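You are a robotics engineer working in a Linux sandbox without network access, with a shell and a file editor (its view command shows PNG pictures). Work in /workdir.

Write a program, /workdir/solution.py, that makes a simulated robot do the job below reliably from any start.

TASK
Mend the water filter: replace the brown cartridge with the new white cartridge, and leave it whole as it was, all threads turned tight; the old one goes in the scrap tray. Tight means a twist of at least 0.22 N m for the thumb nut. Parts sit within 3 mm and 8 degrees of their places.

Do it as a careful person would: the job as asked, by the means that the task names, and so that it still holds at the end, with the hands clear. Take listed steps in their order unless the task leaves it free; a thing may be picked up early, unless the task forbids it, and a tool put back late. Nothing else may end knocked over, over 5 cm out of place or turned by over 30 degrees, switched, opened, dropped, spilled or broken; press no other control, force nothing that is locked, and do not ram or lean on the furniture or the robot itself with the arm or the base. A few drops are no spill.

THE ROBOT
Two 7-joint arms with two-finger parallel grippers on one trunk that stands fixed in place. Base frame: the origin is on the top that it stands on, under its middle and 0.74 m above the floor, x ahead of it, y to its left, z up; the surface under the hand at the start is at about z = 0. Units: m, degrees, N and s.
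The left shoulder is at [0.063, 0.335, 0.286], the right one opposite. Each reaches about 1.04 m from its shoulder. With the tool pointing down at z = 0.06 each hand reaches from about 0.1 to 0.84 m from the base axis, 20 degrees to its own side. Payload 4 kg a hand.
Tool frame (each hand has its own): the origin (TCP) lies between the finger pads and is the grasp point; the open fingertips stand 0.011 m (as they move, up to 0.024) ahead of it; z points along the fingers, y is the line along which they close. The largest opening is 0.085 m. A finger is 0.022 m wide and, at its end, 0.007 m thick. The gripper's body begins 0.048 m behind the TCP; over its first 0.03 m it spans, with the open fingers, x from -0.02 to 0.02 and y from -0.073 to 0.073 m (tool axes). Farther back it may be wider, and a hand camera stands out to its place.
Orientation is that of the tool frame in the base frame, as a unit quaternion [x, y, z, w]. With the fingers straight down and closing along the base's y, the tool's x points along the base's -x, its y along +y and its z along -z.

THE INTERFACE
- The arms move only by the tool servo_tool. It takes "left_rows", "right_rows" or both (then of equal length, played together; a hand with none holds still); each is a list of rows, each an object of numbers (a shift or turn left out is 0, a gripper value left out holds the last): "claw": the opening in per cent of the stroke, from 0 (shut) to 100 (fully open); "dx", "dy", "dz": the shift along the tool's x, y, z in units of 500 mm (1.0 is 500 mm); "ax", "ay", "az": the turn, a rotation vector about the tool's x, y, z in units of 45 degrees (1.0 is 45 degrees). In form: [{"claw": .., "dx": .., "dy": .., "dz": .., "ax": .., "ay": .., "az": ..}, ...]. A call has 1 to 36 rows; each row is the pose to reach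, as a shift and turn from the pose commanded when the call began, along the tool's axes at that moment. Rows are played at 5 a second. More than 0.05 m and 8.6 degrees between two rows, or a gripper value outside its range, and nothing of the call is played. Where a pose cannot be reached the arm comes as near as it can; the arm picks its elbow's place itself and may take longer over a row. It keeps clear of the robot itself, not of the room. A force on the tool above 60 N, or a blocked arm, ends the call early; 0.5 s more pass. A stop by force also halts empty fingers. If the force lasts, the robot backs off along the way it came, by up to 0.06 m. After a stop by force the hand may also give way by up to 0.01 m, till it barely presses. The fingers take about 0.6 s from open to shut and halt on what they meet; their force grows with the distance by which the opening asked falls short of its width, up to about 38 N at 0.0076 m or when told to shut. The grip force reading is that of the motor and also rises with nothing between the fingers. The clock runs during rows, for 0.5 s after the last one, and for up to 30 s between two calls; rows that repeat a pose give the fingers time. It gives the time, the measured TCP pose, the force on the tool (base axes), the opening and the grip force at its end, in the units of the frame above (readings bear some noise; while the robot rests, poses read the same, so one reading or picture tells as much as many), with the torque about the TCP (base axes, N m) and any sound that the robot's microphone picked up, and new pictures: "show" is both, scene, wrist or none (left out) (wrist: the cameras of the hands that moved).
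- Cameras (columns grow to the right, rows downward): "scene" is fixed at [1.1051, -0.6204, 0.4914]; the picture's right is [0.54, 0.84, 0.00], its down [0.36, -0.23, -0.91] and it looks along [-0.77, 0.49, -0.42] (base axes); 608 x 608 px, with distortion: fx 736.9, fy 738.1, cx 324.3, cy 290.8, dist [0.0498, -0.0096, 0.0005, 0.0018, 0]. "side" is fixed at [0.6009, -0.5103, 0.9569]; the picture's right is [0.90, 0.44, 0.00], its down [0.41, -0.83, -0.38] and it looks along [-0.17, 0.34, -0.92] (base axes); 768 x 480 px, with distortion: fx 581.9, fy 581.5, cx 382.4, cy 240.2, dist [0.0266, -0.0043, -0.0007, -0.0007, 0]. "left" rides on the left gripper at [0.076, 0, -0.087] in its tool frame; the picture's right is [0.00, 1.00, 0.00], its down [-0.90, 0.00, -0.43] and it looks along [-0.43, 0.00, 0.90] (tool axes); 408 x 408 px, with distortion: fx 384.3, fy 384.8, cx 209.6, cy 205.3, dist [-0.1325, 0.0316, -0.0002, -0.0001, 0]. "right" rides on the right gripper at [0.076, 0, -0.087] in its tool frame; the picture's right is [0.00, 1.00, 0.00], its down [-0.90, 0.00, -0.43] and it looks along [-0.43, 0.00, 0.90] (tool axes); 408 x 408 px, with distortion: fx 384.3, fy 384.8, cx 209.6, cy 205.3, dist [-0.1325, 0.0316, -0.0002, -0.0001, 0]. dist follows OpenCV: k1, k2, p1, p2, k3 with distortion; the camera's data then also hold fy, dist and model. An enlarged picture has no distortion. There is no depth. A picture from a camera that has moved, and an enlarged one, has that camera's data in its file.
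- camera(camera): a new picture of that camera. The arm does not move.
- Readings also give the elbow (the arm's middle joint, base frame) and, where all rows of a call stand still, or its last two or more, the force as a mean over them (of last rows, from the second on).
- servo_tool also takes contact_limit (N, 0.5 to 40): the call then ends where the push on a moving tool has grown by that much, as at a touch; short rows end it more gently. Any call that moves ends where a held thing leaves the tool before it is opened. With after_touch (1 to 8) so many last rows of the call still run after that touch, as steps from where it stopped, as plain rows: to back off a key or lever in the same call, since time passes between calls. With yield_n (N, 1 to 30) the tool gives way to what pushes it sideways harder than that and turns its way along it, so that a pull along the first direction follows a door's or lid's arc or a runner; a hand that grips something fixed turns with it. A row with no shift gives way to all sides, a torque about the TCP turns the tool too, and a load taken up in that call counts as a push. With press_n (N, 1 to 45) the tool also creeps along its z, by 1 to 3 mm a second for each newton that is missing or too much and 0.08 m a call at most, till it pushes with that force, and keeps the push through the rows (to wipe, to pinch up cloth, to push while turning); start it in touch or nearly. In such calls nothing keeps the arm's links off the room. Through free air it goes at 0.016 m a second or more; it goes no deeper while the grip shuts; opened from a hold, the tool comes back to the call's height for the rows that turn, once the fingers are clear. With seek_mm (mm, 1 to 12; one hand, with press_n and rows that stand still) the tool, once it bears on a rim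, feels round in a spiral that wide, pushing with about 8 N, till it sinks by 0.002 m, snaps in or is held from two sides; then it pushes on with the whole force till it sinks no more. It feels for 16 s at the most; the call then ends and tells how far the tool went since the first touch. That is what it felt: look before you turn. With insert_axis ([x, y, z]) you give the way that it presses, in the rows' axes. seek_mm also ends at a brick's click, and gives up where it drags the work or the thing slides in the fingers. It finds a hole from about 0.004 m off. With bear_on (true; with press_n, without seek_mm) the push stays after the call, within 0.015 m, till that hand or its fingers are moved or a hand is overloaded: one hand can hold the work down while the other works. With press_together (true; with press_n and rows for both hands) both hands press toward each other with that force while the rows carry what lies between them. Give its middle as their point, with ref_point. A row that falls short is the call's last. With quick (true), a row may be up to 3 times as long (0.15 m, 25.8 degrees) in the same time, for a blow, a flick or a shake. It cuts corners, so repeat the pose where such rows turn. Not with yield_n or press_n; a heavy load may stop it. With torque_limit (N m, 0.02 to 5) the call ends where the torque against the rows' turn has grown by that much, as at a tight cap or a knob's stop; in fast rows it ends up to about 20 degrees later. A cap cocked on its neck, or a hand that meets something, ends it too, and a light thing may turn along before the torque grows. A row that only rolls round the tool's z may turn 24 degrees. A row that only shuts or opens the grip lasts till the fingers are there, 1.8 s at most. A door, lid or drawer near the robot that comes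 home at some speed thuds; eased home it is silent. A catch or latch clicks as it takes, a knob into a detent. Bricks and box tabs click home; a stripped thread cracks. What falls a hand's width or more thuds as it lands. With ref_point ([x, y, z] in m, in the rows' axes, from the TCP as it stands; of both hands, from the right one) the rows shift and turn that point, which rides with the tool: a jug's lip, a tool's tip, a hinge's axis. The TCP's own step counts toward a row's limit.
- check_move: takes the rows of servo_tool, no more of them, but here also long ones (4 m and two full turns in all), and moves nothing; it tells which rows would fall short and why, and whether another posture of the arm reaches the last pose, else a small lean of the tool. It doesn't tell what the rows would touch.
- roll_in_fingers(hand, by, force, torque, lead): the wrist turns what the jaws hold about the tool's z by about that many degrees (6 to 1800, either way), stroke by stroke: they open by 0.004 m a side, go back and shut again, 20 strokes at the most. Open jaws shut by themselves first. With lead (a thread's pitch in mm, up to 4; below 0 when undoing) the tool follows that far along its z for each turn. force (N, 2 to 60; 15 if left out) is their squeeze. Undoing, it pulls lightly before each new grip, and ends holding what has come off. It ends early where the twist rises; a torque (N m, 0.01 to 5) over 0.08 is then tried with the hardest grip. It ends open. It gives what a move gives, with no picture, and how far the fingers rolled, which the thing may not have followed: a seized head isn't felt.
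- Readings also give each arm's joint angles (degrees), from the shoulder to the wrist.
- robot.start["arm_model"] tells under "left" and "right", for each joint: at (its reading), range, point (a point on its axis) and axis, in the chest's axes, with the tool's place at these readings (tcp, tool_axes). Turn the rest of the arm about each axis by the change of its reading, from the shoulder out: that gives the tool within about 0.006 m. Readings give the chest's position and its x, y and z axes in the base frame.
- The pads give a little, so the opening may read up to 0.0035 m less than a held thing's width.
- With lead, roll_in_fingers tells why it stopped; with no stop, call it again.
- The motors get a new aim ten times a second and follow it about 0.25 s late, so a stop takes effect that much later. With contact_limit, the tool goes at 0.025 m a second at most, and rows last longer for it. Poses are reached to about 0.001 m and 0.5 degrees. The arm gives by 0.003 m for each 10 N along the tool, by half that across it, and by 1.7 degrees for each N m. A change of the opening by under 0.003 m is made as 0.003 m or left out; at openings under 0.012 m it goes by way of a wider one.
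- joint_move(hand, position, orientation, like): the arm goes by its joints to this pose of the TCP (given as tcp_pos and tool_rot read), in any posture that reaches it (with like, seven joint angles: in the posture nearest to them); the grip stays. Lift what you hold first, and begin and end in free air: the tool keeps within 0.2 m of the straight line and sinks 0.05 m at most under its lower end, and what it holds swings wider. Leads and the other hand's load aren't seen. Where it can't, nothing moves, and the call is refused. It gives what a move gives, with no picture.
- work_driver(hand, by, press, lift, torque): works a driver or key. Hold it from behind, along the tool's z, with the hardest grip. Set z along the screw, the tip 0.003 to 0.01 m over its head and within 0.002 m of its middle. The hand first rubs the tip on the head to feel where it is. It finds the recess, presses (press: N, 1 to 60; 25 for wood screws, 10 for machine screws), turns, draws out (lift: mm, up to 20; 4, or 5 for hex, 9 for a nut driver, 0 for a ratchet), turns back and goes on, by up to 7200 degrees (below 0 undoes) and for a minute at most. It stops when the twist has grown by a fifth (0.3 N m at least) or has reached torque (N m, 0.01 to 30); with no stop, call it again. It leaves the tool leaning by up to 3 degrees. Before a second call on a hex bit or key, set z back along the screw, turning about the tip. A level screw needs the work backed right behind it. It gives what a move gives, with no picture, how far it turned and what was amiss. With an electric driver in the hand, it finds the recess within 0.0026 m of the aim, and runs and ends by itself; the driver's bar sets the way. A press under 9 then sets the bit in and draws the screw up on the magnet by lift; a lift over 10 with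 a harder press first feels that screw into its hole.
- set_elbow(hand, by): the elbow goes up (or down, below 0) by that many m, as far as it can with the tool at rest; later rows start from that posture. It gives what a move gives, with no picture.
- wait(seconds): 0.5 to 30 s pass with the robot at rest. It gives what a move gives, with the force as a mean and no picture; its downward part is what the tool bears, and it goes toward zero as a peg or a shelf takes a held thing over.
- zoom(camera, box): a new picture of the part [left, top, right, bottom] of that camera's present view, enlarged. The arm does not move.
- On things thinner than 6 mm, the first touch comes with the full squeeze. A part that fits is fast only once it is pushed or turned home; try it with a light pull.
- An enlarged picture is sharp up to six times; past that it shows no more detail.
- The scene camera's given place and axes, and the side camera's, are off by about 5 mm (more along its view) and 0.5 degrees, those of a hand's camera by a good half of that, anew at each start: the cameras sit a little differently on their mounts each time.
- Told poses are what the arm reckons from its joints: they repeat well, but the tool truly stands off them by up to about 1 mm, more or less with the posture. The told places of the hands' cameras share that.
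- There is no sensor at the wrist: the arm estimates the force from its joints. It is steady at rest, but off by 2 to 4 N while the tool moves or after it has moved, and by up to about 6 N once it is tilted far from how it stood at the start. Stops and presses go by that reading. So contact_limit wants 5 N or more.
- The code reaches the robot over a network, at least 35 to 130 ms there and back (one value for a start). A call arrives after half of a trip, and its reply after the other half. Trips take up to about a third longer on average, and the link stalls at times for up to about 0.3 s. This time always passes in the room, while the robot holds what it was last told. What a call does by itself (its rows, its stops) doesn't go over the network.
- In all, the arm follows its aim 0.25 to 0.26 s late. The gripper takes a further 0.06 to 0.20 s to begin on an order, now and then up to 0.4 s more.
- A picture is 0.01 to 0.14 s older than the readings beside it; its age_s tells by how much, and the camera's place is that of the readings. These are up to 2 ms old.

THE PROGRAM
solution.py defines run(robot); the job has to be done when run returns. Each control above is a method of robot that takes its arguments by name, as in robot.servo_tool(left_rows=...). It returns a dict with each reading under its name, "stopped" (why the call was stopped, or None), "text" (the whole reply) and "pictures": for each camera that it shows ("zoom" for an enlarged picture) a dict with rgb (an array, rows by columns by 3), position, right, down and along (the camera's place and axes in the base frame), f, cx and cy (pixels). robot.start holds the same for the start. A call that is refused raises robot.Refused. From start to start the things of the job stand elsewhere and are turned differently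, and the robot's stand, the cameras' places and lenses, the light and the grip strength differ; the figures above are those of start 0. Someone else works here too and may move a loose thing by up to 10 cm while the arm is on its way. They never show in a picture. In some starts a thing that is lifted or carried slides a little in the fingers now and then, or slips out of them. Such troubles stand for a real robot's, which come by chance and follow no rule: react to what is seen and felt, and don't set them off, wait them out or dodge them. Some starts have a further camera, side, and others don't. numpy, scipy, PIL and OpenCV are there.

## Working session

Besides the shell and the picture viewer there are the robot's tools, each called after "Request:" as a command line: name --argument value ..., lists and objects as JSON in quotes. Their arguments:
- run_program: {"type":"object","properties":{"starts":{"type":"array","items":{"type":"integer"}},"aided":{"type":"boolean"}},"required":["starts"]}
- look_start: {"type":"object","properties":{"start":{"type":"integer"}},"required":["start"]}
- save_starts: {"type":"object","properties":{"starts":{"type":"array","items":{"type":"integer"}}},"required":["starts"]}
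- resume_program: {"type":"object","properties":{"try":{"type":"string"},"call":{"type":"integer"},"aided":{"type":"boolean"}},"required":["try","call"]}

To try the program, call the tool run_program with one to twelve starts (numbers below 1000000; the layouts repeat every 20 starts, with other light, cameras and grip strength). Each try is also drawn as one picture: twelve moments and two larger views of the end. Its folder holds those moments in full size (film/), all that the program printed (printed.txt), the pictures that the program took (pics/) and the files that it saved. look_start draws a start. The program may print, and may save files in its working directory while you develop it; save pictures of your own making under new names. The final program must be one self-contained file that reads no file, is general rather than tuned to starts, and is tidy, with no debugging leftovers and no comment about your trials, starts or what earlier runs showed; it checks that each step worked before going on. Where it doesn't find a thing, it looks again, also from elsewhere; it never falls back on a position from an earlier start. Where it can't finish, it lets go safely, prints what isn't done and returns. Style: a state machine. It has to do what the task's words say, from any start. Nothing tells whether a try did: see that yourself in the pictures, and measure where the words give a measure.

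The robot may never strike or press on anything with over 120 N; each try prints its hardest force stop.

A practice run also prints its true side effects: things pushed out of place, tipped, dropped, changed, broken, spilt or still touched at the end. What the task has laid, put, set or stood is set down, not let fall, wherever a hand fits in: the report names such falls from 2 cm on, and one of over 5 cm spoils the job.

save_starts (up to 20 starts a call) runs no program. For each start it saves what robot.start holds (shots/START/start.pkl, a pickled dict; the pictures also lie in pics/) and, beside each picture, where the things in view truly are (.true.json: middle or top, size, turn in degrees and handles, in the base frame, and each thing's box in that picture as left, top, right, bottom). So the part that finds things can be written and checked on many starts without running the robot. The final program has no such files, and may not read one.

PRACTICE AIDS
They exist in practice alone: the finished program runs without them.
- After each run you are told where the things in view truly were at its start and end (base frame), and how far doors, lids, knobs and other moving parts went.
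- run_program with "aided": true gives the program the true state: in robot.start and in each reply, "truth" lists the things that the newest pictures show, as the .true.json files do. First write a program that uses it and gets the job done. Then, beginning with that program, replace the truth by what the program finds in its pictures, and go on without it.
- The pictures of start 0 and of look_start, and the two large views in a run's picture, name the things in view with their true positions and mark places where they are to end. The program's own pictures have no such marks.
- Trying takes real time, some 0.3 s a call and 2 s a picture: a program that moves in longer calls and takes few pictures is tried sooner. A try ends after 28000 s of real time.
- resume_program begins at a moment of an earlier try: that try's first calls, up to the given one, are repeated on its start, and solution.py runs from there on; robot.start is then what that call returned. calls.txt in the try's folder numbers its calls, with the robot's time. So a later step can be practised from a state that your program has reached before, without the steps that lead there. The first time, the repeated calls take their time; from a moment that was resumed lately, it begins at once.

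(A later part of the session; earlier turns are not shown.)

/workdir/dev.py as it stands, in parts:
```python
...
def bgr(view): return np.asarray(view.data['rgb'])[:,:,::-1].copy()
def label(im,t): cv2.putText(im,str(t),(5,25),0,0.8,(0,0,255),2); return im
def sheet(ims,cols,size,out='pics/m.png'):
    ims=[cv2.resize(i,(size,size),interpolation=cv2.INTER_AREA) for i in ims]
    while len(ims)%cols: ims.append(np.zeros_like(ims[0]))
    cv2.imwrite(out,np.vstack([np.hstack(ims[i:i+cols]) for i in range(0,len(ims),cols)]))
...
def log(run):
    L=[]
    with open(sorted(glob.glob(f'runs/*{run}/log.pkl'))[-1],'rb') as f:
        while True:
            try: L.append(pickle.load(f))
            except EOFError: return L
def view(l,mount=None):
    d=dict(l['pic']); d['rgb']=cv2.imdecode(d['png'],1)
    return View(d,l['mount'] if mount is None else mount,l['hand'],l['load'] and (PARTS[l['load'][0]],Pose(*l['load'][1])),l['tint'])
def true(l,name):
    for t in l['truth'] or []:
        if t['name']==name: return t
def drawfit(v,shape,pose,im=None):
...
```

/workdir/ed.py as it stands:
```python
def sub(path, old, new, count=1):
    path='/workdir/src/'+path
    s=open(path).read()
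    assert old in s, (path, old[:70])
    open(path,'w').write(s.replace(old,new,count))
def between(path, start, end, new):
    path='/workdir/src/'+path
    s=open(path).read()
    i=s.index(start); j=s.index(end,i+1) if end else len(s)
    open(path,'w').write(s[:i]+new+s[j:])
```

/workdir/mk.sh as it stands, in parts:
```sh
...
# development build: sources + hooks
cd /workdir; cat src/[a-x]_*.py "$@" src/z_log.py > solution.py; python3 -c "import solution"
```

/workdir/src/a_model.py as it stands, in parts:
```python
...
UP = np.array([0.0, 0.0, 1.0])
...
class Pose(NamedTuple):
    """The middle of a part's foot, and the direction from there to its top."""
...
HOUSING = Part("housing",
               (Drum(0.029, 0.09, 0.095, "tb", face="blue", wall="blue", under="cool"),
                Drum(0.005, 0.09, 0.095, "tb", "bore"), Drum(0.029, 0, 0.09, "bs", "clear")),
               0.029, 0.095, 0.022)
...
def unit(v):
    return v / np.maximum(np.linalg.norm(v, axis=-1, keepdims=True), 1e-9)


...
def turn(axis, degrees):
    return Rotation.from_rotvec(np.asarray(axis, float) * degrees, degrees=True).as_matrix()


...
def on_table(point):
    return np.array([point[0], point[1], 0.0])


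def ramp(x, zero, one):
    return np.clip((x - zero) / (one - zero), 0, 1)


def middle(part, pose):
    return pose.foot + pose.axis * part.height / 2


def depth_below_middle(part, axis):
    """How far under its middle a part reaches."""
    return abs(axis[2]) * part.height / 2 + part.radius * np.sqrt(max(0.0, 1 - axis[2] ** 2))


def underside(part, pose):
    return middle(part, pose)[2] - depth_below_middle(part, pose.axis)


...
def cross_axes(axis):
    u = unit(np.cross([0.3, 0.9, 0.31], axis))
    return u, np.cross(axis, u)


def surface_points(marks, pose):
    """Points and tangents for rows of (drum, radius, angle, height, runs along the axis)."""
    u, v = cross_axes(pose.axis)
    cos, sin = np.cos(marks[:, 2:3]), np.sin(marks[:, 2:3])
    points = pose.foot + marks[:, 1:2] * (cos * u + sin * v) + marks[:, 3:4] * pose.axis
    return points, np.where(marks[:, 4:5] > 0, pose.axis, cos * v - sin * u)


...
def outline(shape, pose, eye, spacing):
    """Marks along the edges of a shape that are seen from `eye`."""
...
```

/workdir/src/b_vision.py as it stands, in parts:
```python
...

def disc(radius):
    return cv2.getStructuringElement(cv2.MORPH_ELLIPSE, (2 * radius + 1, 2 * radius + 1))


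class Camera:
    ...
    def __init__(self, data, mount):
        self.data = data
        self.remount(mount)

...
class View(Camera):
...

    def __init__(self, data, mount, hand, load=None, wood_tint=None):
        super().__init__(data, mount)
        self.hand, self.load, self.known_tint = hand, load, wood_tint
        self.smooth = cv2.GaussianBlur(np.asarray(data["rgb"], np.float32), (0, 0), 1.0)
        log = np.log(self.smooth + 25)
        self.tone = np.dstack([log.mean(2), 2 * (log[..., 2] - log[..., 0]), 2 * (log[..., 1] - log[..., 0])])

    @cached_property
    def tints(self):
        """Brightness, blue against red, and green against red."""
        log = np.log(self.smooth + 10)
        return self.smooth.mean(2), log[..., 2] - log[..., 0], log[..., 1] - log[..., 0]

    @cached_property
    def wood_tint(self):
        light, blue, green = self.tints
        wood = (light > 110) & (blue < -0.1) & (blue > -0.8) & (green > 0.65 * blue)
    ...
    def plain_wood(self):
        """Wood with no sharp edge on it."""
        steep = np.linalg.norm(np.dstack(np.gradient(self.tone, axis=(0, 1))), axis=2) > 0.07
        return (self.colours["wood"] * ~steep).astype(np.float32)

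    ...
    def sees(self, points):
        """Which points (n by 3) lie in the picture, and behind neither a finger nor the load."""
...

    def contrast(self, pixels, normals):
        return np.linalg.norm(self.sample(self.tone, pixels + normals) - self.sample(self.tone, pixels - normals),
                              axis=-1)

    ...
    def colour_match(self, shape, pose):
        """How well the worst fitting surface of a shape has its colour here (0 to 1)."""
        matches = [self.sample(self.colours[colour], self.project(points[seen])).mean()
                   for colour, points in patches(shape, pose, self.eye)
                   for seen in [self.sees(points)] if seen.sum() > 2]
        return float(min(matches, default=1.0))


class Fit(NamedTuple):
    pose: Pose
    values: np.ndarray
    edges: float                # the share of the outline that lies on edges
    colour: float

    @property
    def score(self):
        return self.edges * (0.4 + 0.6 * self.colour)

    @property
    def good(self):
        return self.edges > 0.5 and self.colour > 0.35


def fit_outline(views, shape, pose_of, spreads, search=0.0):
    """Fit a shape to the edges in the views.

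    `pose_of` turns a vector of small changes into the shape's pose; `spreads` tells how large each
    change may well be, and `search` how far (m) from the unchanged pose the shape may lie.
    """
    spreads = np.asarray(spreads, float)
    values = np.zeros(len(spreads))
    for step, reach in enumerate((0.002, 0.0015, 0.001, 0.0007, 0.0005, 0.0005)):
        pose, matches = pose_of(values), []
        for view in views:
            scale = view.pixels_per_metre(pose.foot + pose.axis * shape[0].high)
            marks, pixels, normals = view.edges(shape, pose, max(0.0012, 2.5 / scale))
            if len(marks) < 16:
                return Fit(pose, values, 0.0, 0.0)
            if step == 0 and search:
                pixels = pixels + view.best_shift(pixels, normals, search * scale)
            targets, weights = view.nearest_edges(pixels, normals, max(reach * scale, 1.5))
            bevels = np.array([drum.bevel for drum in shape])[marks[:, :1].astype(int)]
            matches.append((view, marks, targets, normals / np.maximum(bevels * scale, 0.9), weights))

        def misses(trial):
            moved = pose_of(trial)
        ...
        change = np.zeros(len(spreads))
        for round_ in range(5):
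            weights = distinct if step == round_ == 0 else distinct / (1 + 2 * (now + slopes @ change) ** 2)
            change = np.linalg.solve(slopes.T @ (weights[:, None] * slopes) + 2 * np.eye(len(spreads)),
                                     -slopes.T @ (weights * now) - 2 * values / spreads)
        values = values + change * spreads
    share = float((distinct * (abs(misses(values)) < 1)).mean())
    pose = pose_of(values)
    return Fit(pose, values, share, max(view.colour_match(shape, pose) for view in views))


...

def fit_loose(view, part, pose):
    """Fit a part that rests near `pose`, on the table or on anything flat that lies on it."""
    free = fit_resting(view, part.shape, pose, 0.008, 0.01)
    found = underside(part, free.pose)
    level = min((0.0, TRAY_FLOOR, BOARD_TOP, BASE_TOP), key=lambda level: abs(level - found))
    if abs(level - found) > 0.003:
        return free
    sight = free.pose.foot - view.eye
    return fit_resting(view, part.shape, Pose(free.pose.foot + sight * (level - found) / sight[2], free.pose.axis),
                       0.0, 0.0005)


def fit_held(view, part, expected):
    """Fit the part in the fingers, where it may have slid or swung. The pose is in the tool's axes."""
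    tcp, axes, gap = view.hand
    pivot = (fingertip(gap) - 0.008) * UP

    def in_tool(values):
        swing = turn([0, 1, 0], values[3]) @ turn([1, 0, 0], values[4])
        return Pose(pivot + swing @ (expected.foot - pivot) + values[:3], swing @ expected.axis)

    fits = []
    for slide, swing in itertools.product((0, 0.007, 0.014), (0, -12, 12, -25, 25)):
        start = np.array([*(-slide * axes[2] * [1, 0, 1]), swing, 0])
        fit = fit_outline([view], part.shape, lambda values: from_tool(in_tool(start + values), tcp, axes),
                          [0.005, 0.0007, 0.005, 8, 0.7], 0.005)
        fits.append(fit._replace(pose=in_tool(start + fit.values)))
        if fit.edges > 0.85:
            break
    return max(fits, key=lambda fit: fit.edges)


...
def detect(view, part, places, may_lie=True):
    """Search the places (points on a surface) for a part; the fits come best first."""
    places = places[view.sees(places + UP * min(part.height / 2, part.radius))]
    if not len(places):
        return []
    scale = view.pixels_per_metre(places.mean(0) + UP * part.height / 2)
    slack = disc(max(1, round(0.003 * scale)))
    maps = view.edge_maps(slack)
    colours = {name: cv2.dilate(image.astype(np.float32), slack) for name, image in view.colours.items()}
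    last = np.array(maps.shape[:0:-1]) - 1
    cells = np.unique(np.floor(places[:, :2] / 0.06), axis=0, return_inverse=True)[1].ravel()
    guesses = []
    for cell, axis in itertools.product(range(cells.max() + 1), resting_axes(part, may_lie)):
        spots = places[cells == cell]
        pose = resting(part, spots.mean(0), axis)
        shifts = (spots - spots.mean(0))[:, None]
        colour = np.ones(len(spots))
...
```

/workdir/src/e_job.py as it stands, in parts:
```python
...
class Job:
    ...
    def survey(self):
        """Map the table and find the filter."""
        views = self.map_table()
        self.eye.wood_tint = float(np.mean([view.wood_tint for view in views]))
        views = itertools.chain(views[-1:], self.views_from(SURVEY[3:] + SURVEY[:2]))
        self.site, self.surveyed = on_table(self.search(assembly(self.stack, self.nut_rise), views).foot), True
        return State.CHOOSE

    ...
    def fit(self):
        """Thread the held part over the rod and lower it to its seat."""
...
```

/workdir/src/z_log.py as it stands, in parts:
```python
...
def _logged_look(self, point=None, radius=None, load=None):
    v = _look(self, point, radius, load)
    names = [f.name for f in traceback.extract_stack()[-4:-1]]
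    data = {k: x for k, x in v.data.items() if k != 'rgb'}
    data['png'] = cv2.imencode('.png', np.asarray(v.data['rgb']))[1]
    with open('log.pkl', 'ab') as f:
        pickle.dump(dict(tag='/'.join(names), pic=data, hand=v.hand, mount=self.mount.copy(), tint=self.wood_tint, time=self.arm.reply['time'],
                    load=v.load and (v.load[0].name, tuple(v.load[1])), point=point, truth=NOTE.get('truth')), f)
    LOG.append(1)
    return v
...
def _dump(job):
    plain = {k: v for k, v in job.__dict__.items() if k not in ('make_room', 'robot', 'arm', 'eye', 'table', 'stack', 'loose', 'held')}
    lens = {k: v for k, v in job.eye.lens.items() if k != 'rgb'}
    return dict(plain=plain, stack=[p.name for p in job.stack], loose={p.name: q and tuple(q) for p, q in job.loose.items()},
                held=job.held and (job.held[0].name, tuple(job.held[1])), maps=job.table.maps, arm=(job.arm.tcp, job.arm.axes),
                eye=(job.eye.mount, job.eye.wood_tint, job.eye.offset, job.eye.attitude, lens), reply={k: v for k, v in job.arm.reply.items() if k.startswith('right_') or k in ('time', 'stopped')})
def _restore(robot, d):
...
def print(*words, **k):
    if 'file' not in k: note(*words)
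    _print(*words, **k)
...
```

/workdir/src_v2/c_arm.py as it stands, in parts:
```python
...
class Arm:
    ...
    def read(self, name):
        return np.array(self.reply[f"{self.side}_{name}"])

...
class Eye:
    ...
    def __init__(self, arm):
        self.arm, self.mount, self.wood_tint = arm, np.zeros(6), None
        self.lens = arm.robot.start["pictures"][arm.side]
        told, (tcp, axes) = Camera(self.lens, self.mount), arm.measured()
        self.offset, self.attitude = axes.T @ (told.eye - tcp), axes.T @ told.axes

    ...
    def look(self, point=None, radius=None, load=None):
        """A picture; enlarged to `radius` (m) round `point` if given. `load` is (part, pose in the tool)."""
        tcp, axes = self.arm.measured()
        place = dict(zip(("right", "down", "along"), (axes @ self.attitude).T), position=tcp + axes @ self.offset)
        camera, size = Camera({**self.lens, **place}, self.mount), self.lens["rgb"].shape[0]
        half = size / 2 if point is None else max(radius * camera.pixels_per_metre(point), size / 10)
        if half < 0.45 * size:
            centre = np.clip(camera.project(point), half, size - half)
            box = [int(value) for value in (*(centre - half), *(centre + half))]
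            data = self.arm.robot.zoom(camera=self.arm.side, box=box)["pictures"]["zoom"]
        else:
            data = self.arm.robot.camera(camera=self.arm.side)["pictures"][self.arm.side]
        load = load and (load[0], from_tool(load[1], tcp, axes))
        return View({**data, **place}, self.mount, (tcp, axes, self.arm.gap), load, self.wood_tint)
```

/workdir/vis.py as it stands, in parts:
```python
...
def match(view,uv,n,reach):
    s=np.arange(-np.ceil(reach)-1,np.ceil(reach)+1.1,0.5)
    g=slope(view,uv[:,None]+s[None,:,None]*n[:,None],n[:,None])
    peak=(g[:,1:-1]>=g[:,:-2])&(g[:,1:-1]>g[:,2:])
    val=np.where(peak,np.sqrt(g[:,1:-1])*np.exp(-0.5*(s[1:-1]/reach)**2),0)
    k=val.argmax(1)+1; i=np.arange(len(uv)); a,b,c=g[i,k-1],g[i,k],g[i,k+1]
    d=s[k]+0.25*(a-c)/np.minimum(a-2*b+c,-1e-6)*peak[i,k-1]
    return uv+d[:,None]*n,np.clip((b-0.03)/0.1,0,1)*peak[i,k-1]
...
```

```bash
cd /workdir && cat > p1.py <<'E'
from ed import *
# ---- white balance
between('b_vision.py','    def __init__(self, data, mount, hand, load=None','    @cached_property\n    def plain_wood','''    def __init__(self, data, mount, hand, load=None, cast=None):
        super().__init__(data, mount)
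        self.hand, self.load = hand, load
        self.smooth = cv2.GaussianBlur(np.asarray(data["rgb"], np.float32), (0, 0), 1.0)
        log = np.log(self.smooth + 25)
        self.tone = np.dstack([log.mean(2), 2 * (log[..., 2] - log[..., 0]), 2 * (log[..., 1] - log[..., 0])])
        log = np.log(self.smooth + 10)
        self.tints = log[..., [2, 1]] - log[..., :1]        # blue and green, each against red
        self.cast = self.cast_by_wood() if cast is None else cast

    def cast_by_wood(self):
        """The colour cast of a picture that shows mostly the table."""
        light = self.smooth.mean(2)
        bright = self.tints[(light >= np.percentile(light, 45))]
        low, high = np.percentile(bright[:, 0], [20, 50])
        return bright[(bright[:, 0] >= low) & (bright[:, 0] <= high)].mean(0) - WOOD_TINTS

    @cached_property
    def colours(self):
        """For each colour name, how well each pixel fits it (0 to 1)."""
        light, (blue, green) = self.smooth.mean(2), np.moveaxis(self.tints - self.cast, 2, 0)
        red = ramp(green - 0.65 * blue, -0.05, -0.15) * ramp(green, -0.25, -0.4)
        cool = ramp(blue, -0.19, -0.06)
        sheen = ramp(light, 175, 145) * cool * ramp(blue, 0.3, 0.15)
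        matches = {
            "blue": ramp(blue, 0.1, 0.35),
            "cool": cool,
            "black": np.maximum(ramp(light, 125, 85) * ramp(abs(blue + 0.1), 0.55, 0.35), sheen),
            "white": ramp(blue, -0.36, -0.22) * ramp(blue, 0.25, 0.15) * ramp(light, 55, 80),
            "pale": ramp(blue, -0.9, -0.7) * ramp(blue, 0.35, 0.2) * ramp(light, 35, 55),
            "brown": ramp(blue, -0.46, -0.66) * ramp(light, 150, 120),
            "red": red,
            "paper": ramp(blue, -0.2, -0.16) * ramp(blue, 0.2, 0.12) * ramp(light, 90, 110),
            "wood": ramp(blue, -0.13, -0.17) * ramp(blue, -1.05, -0.95) * ramp(light, 35, 50) * (1 - red),
        }
        return {name: match.astype(np.float32) for name, match in matches.items()}

''')
sub('b_vision.py','return (self.colours["wood"] * ~steep).astype(np.float32)','return self.colours["wood"] * ~steep')
sub('b_vision.py','cv2.dilate(image.astype(np.float32), slack)','cv2.dilate(image, slack)')
sub('b_vision.py','def disc(radius):','''WOOD_TINTS = np.array([-0.31, -0.11])      # of the table top in white light


def disc(radius):''')
sub('c_arm.py','self.arm, self.mount, self.wood_tint = arm','self.arm, self.mount, self.cast = arm')
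sub('c_arm.py','load, self.wood_tint)','load, self.cast)')
sub('e_job.py','self.eye.wood_tint = float(np.mean([view.wood_tint for view in views]))','self.eye.cast = np.median([view.cast for view in views], axis=0)')
sub('z_log.py','tint=self.wood_tint','cast=self.cast')
sub('z_log.py','job.eye.mount, job.eye.wood_tint, job.eye.offset, job.eye.attitude, lens)','job.eye.mount, job.eye.cast, job.eye.offset, job.eye.attitude, lens)')
sub('z_log.py','job.eye.mount, job.eye.wood_tint,','job.eye.mount, job.eye.cast,')

# ---- how much of an outline is in sight; leaning parts
between('b_vision.py','class Fit(NamedTuple):','def fit_outline','''class Fit(NamedTuple):
    pose: Pose
    values: np.ndarray
    edges: float                # the share of the outline in sight that lies on edges
    colour: float
    in_sight: float             # the share of the outline that is in sight

    @property
    def score(self):
        return self.edges * (0.4 + 0.6 * self.colour) * ramp(self.in_sight, 0.1, 0.7)

    @property
    def good(self):
        return self.edges > 0.5 and self.colour > 0.35


''')
sub('b_vision.py','return Fit(pose, values, 0.0, 0.0)','return Fit(pose, values, 0.0, 0.0, 0.0)')
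sub('b_vision.py','''    return Fit(pose, values, share, max(view.colour_match(shape, pose) for view in views))''','''    in_sight = np.mean([view.sees(surface_points(outline(shape, pose, view.eye, 0.003), pose)[0]).sum()
                        / max(len(outline(shape, pose, view.eye, 0.003)), 1) for view in views])
    return Fit(pose, values, share, max(view.colour_match(shape, pose) for view in views), float(in_sight))''')
sub('b_vision.py','''    in_sight = np.mean([view.sees(surface_points(outline(shape, pose, view.eye, 0.003), pose)[0]).sum()
                        / max(len(outline(shape, pose, view.eye, 0.003)), 1) for view in views])
    return Fit(pose, values, share, max(view.colour_match(shape, pose) for view in views), float(in_sight))''',
'''    return Fit(pose, values, share, max(view.colour_match(shape, pose) for view in views),
               max(view.share_in_sight(shape, pose) for view in views))''')
sub('b_vision.py','''    def contrast(self''','''    def share_in_sight(self, shape, pose):
        seen = self.sees(surface_points(outline(shape, pose, self.eye, 0.003), pose)[0])
        return seen.sum() / max(len(seen), 1)

    def contrast(self''')
sub('b_vision.py','''def fit_loose(view, part, pose):
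    """Fit a part that rests''','''def fit_level(view, part, pose):
    """Fit a part that rests''')
sub('b_vision.py','''def fit_held(view''','''def fit_leaning(view, part, pose, lean):
    """Fit a part that is propped up on something, beginning from `pose` leant by the turn `lean` (degrees)."""
    tilts = np.array(cross_axes(pose.axis)) if abs(pose.axis[2]) > 0.7 else np.array([unit(np.cross(pose.axis, UP)), UP])

    def axis_of(degrees):
        return turn(degrees @ tilts, 1) @ pose.axis

    centre = middle(part, pose)
    rise = depth_below_middle(part, axis_of(lean)) - depth_below_middle(part, pose.axis)
    centre = centre + (centre - view.eye) * rise / (centre - view.eye)[2]

    def pose_of(values):
        axis = axis_of(lean + values[3:])
        return Pose(centre + values[:3] - axis * part.height / 2, axis)

    return fit_outline([view], part.shape, pose_of, [0.02, 0.02, 0.01, 10, 10], 0.008)


def fit_loose(view, part, pose):
    """Fit a part that rests near `pose`; it is taken to lean only if that fits clearly better."""
    level = fit_level(view, part, pose)
    if level.edges > 0.88:
        return level
    leans = [(0, 0), (20, 0), (-20, 0)] + [(0, 20), (0, -20)] * bool(abs(pose.axis[2]) > 0.7)
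    fits = [fit_leaning(view, part, pose, np.array(lean)) for lean in leans]
    fits = [fit for fit in fits if fit.edges > max(level.edges + 0.1, 0.7) and -0.005 < underside(part, fit.pose) < 0.03]
    return max(fits, key=lambda fit: fit.score, default=level)


def fit_held(view''')
E
python3 p1.py; python3 - <<'E'
s=open('/workdir/dev.py').read()
s=s.replace("l['tint'])","l['cast'] if 'cast' in l else l.get('oldcast'))")
s=s.replace("            except EOFError: return L\n","""            except EOFError:
                if L and 'cast' not in L[0] and 'map_table' in L[0]['tag']:
                    c=np.median([view(l).cast for l in L[:3]],axis=0)
                    for l in L: l['oldcast']=c
                return L
""",1)
open('/workdir/dev.py','w').write(s)
E
cat > t23.py <<'E'
from dev import *
for run in sorted(glob.glob('runs/018_*')+glob.glob('runs/022_*')):
    L=log(run[5:]); ls=[dict(l,oldcast=None) for l in L[:3]]
    print(run[-3:],*[view(l).cast for l in ls])
L=log('022_start170')
xs,ys=np.meshgrid(np.arange(-0.03,0.031,0.004),np.arange(-0.03,0.031,0.004))
ims=[]
for i in range(76,112):
    l=L[i-1]
    if l['point'] is None: continue
    v=view(l); g=np.stack([xs,ys,0*xs+0.003],-1).reshape(-1,3)+on_table(l['point'])
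    if np.linalg.norm(l['point'][:2]-[0.462,-0.19])>0.04: continue
    t0=time.time()
    fits=[fit_loose(v,HOUSING,f.pose) for f in detect(v,HOUSING,g)[:3]]
    print(i,[(middle(HOUSING,f.pose)*1000,f.pose.axis,f'{f.edges:.2f} {f.colour:.2f} {f.in_sight:.2f}') for f in fits],time.time()-t0)
    if fits: ims.append(label(drawfit(v,HOUSING.shape,max(fits,key=lambda f:f.score).pose),i))
ims+=[label(bgr(view(L[i-1])),i) for i in (76,78,80)]
sheet(ims,4,320)
E
python3 t23.py
```

```text
141 [0.04 0.01] [0.01 0.  ] [0.02 0.01]
143 [-0.06 -0.04] [-0.07 -0.04] [-0.05 -0.03]
148 [-0.01  0.  ] [-0.05 -0.01] [-0.02  0.  ]
149 [0.06 0.04] [0.01 0.02] [0.04 0.03]
153 [0.05 0.03] [0.05 0.03] [0.06 0.03]
156 [0.02 0.01] [-0.01  0.  ] [0.03 0.02]
162 [-0.01 -0.02] [-0.03 -0.03] [-0.04 -0.04]
165 [0.05 0.02] [0.01 0.01] [0.04 0.02]
166 [0.1 0.1] [-0.02  0.  ] [0.06 0.08]
167 [-0.06 -0.03] [-0.08 -0.03] [-0.06 -0.03]
170 [-0.2  -0.12] [-0.24 -0.14] [-0.22 -0.13]
172 [-0.02 -0.02] [-0.05 -0.03] [-0.05 -0.03]
79 [(array([ 454.25, -199.19,   29.01]), array([-1.  , -0.01,  0.  ]), '0.35 1.00 0.75'), (array([ 459.71, -199.14,   29.  ]), array([1.  , 0.01, 0.  ]), '0.43 1.00 0.47'), (array([ 459.33, -186.16,   22.02]), array([-0.87, -0.5 ,  0.  ]), '0.24 1.00 0.85')] 0.7723093032836914
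83 [(array([ 500.4 , -130.78,   28.99]), array([-0.51, -0.86,  0.  ]), '0.21 0.93 0.77'), (array([ 513.  , -160.37,   43.3 ]), array([-1.  ,  0.02,  0.  ]), '0.23 0.99 0.58'), (array([ 475.75, -165.6 ,   57.41]), array([ 0.,  0., -1.]), '0.22 1.00 0.48')] 0.8486275672912598
89 [(array([ 454.76, -199.4 ,   28.95]), array([-1.  , -0.01,  0.  ]), '0.35 1.00 0.76'), (array([ 460.54, -199.36,   28.92]), array([1.  , 0.01, 0.  ]), '0.41 1.00 0.47'), (array([ 453.95, -188.06,   39.04]), array([-1.  , -0.07,  0.  ]), '0.31 0.81 0.80')] 0.7480700016021729
93 [(array([ 503.54, -130.24,   33.08]), array([-0.5 , -0.86,  0.  ]), '0.20 0.99 0.77'), (array([ 463.5 , -192.21,   28.94]), array([0.77, 0.64, 0.  ]), '0.29 0.75 0.66'), (array([ 468.02, -138.94,   33.  ]), array([ 0.13, -0.99,  0.  ]), '0.22 1.00 0.50')] 0.7665653228759766
101 [(array([ 454.43, -199.26,   28.94]), array([-1.  , -0.01,  0.  ]), '0.38 1.00 0.75'), (array([ 450.89, -217.09,   33.01]), array([-0.88,  0.48,  0.  ]), '0.21 1.00 0.71'), (array([ 435.75, -201.65,   60.98]), array([ 0.,  0., -1.]), '0.19 0.83 0.78')] 0.904761552810669
```

View /workdir/pics/m.png

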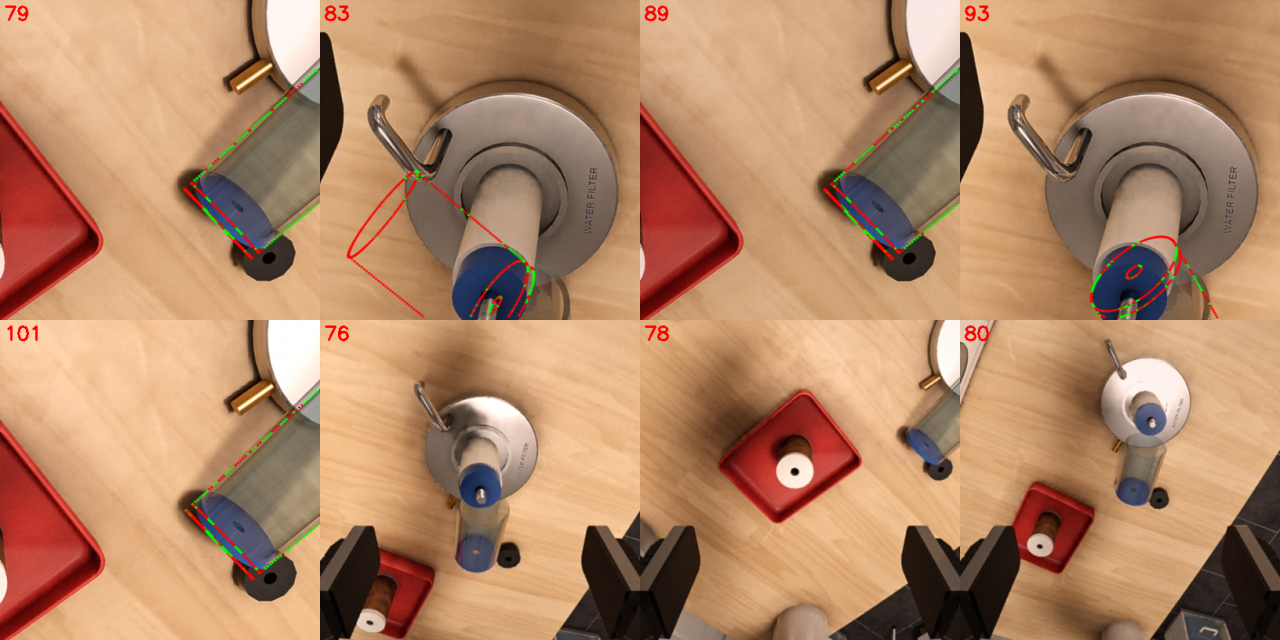

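```bash
cd /workdir && ls && wc -l src/*.py && cat mk.sh && cat src/a_model.py
```

```text
dev.py
e1.py
e2.py
e3.py
e4.py
e5.py
e6.py
e7.py
ed.py
f.sh
lib.py
m4.npy
mk.sh
mont.py
ov.py
p1.py
pics
resume.py
runs
shots
solution.py
src
src_v1
src_v2
start0
t1.py
t10.py
t11.py
t12.py
t13.py
t14.py
t15.py
t16.py
t17.py
t18.py
t19.py
t2.py
t20.py
t21.py
t22.py
t23.py
t3.py
t4.py
t5.py
t6.py
t7.py
t8.py
t9.py
vis.py
x1.py
x_drop.py
x_resume.py
  231 src/a_model.py
  353 src/b_vision.py
  198 src/c_arm.py
  175 src/d_table.py
  623 src/e_job.py
   87 src/z_log.py
 1667 total
#!/bin/bash
# development build: sources + hooks
cd /workdir; cat src/[a-x]_*.py "$@" src/z_log.py > solution.py; python3 -c "import solution"
"""Replace the cartridge of a counter-top water filter, with the right arm.

The filter is a stack on a threaded rod: cartridge, sealing collar, housing, thumb nut.
The program takes the stack apart, stands the old cartridge in the scrap tray, builds the
stack up again round the new one and tightens the nut. Every part is a body of revolution,
so the hand camera finds it by fitting its outline to the edges in the picture.
"""
import contextlib
import itertools
from dataclasses import dataclass
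from enum import Enum, auto
from functools import cached_property
from typing import NamedTuple

import cv2
import numpy as np
from scipy.spatial.transform import Rotation

UP = np.array([0.0, 0.0, 1.0])


# ------------------------------------------------------------------ the things of the job

class Drum(NamedTuple):
    """A cylinder on a part's axis. `edges` names those to look for: top, bottom, sides."""
    radius: float
    low: float
    high: float
    edges: str
    kind: str = "solid"         # solid, clear (hides nothing) or bore
    face: str = None            # colour of its ends
    wall: str = None            # colour of its side
    under: str = None           # colour of its lower end, if that differs
    bevel: float = 0.0005       # how far off its edges may seem to lie


class Pose(NamedTuple):
    """The middle of a part's foot, and the direction from there to its top."""
    foot: np.ndarray
    axis: np.ndarray


@dataclass(frozen=True)
class Part:
    name: str
    shape: tuple
    radius: float
    height: float
    seat: float = 0.0           # height of its foot over the table when it is fitted
    neck: float = 0.0           # the length at its foot that is too slim for the fingers
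    reversible: bool = False    # both ends are alike


def cartridge(name, wall):
    shape = (Drum(0.02, 0, 0.076, "tbs", face="white", wall=wall), Drum(0.0047, 0, 0.076, "tb", "bore"))
    return Part(name, shape, 0.02, 0.076, 0.022, reversible=True)


OLD = cartridge("brown cartridge", "brown")
NEW = cartridge("white cartridge", "pale")
COLLAR = Part("sealing collar",
              (Drum(0.018, 0, 0.014, "tbs", face="blue", wall="blue"), Drum(0.0045, 0, 0.014, "tb", "bore")),
              0.018, 0.014, 0.098, reversible=True)
HOUSING = Part("housing",
               (Drum(0.029, 0.09, 0.095, "tb", face="blue", wall="blue", under="cool"),
                Drum(0.005, 0.09, 0.095, "tb", "bore"), Drum(0.029, 0, 0.09, "bs", "clear")),
               0.029, 0.095, 0.022)
NUT = Part("thumb nut",
           (Drum(0.0168, 0.005, 0.019, "tbs", face="black", wall="black"), Drum(0.011, 0, 0.005, "bs")),
           0.0168, 0.019, 0.117, neck=0.003)

ROD_TOP = 0.1295
ROD_TIP = (Drum(0.003, ROD_TOP - 0.001, ROD_TOP, "t", "clear"), Drum(0.004, 0.119, ROD_TOP - 0.001, "ts"))
BASE_RIM = (Drum(0.065, 0.003, 0.02, "t", bevel=0.0014),)
BASE_RADIUS, BASE_TOP = 0.065, 0.022
SPOUT_REACH, SPOUT_TOP = 0.108, 0.078
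PITCH = 0.00125
TRAY_FLOOR, TRAY_RIM = 0.004, 0.03
BOARD_TOP = 0.01
LEAFLET_TOP = 0.27


def assembly(stack, nut_rise=0.0):
    """The filter's base with these parts on its rod, as one body."""
    shape = list(BASE_RIM if NUT in stack else BASE_RIM + ROD_TIP)
    for part in stack:
        seat = part.seat + nut_rise * (part == NUT)
        shape += [d._replace(low=d.low + seat, high=d.high + seat,
                             edges=d.edges if part == stack[-1] or (part, d.kind) == (HOUSING, "solid") else "")
                  for d in part.shape]
    return Part("filter", tuple(shape), BASE_RADIUS, NUT.seat + NUT.height)


# ------------------------------------------------------------------ geometry

def unit(v):
    return v / np.maximum(np.linalg.norm(v, axis=-1, keepdims=True), 1e-9)


def heading(degrees):
    return np.array([np.cos(np.radians(degrees)), np.sin(np.radians(degrees)), 0.0])


def bearing(v):
    return np.degrees(np.arctan2(v[1], v[0]))


def turn(axis, degrees):
    return Rotation.from_rotvec(np.asarray(axis, float) * degrees, degrees=True).as_matrix()


def angle_between(a, b):
    return np.degrees(np.arccos(np.clip(a @ b, -1, 1)))


def angle_of(rotation):
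    return np.degrees(Rotation.from_matrix(rotation).magnitude())


def on_table(point):
    return np.array([point[0], point[1], 0.0])


def ramp(x, zero, one):
    return np.clip((x - zero) / (one - zero), 0, 1)


def middle(part, pose):
    return pose.foot + pose.axis * part.height / 2


def depth_below_middle(part, axis):
    """How far under its middle a part reaches."""
    return abs(axis[2]) * part.height / 2 + part.radius * np.sqrt(max(0.0, 1 - axis[2] ** 2))


def underside(part, pose):
    return middle(part, pose)[2] - depth_below_middle(part, pose.axis)


def resting(part, place, axis):
    """The pose of a part that rests with its middle over `place`."""
    return Pose(place + UP * depth_below_middle(part, axis) - axis * part.height / 2, axis)


def to_tool(pose, tcp, axes):
    return Pose(axes.T @ (pose.foot - tcp), axes.T @ pose.axis)


def from_tool(pose, tcp, axes):
    return Pose(tcp + axes @ pose.foot, axes @ pose.axis)


def cross_axes(axis):
    u = unit(np.cross([0.3, 0.9, 0.31], axis))
    return u, np.cross(axis, u)


def surface_points(marks, pose):
    """Points and tangents for rows of (drum, radius, angle, height, runs along the axis)."""
    u, v = cross_axes(pose.axis)
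    cos, sin = np.cos(marks[:, 2:3]), np.sin(marks[:, 2:3])
    points = pose.foot + marks[:, 1:2] * (cos * u + sin * v) + marks[:, 3:4] * pose.axis
    return points, np.where(marks[:, 4:5] > 0, pose.axis, cos * v - sin * u)


def hidden(points, eye, shape, pose, own=None):
    """Which points lie behind a solid drum of this shape (other than their own)."""
    result = np.zeros(len(points), bool)
    solids = [(i, d) for i, d in enumerate(shape) if d.kind == "solid"]
    if own is not None and len(solids) == 1 and len(shape) <= 2:
        return result
    ray = points + (0.2 * np.linspace(0.05, 1, 70) ** 2)[:, None, None] * unit(eye - points) - pose.foot
    height = ray @ pose.axis
    radius = np.sqrt(np.maximum((ray ** 2).sum(-1) - height ** 2, 0))
    for i, drum in solids:
        inside = (radius < drum.radius + 0.0005) & (height > drum.low + 0.0001) & (height < drum.high + 0.0002)
        result |= inside.any(0) & (True if own is None else own != i)
    return result


def eye_in_part(eye, pose):
    """The eye's distance from a part's axis, angle round it and height along it."""
    u, v = cross_axes(pose.axis)
    e = eye - pose.foot
    return np.hypot(e @ u, e @ v), np.arctan2(e @ v, e @ u), e @ pose.axis


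def outline(shape, pose, eye, spacing):
    """Marks along the edges of a shape that are seen from `eye`."""
    distance, toward, level = eye_in_part(eye, pose)
    marks = []
    for i, drum in enumerate(shape):
        near_side = np.arccos(min(1.0, drum.radius / max(distance, 1e-6)))
        angles = np.linspace(-np.pi, np.pi, max(14, int(2 * np.pi * drum.radius / spacing)), endpoint=False)
        for letter, height, faces_eye in (("b", drum.low, level < drum.low), ("t", drum.high, level > drum.high)):
            if letter in drum.edges and (faces_eye or drum.kind != "bore"):
                marks += [(i, drum.radius, toward + a, height, 0) for a in angles if faces_eye or abs(a) < near_side]
        if "s" in drum.edges and near_side > 0:
            marks += [(i, drum.radius, toward + side * near_side, height, 1) for side in (-1, 1)
                      for height in np.arange(drum.low + spacing / 2, drum.high, 1.5 * spacing)]
    marks = np.array(marks).reshape(-1, 5)
    return marks[~hidden(surface_points(marks, pose)[0], eye, shape, pose, marks[:, 0])]


def patches(shape, pose, eye):
    """(colour, points) for the coloured surfaces of a shape that are seen from `eye`."""
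    distance, toward, level = eye_in_part(eye, pose)
    for i, drum in enumerate(shape):
        found = []
        if drum.face and drum.edges and not drum.low - 0.35 * distance < level < drum.high + 0.35 * distance:
            height, colour = (drum.high, drum.face) if level > drum.high else (drum.low, drum.under or drum.face)
            colour = "pale" if colour == "white" and abs(pose.axis[2]) < 0.5 else colour
            found.append((colour, [(i, 0.75 * drum.radius, a, height, 0) for a in np.arange(12) * np.pi / 6]))
        facing = (distance - drum.radius) / np.hypot(distance, level)
        if drum.wall and drum.edges and facing > np.clip(0.008 / (drum.high - drum.low), 0.12, 0.75):
            colour = "white" if drum.wall == "pale" and abs(pose.axis[2]) < 0.5 else drum.wall
            found.append((colour, [(i, drum.radius, toward + a, drum.low + share * (drum.high - drum.low), 0)
                                   for a in (-0.5, 0, 0.5) for share in (0.3, 0.5, 0.7)]))
        for colour, marks in found:
            points = surface_points(np.array(marks), pose)[0]
            points = points[~hidden(points, eye, shape, pose, np.full(len(points), i))]
            if len(points):
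                yield colour, points


def fingertip(gap):
    """How far the fingertips stand ahead of the TCP at this opening."""
    return float(np.interp(gap, [0, 0.034, 0.058, 0.085], [0.024, 0.023, 0.019, 0.011]))
```

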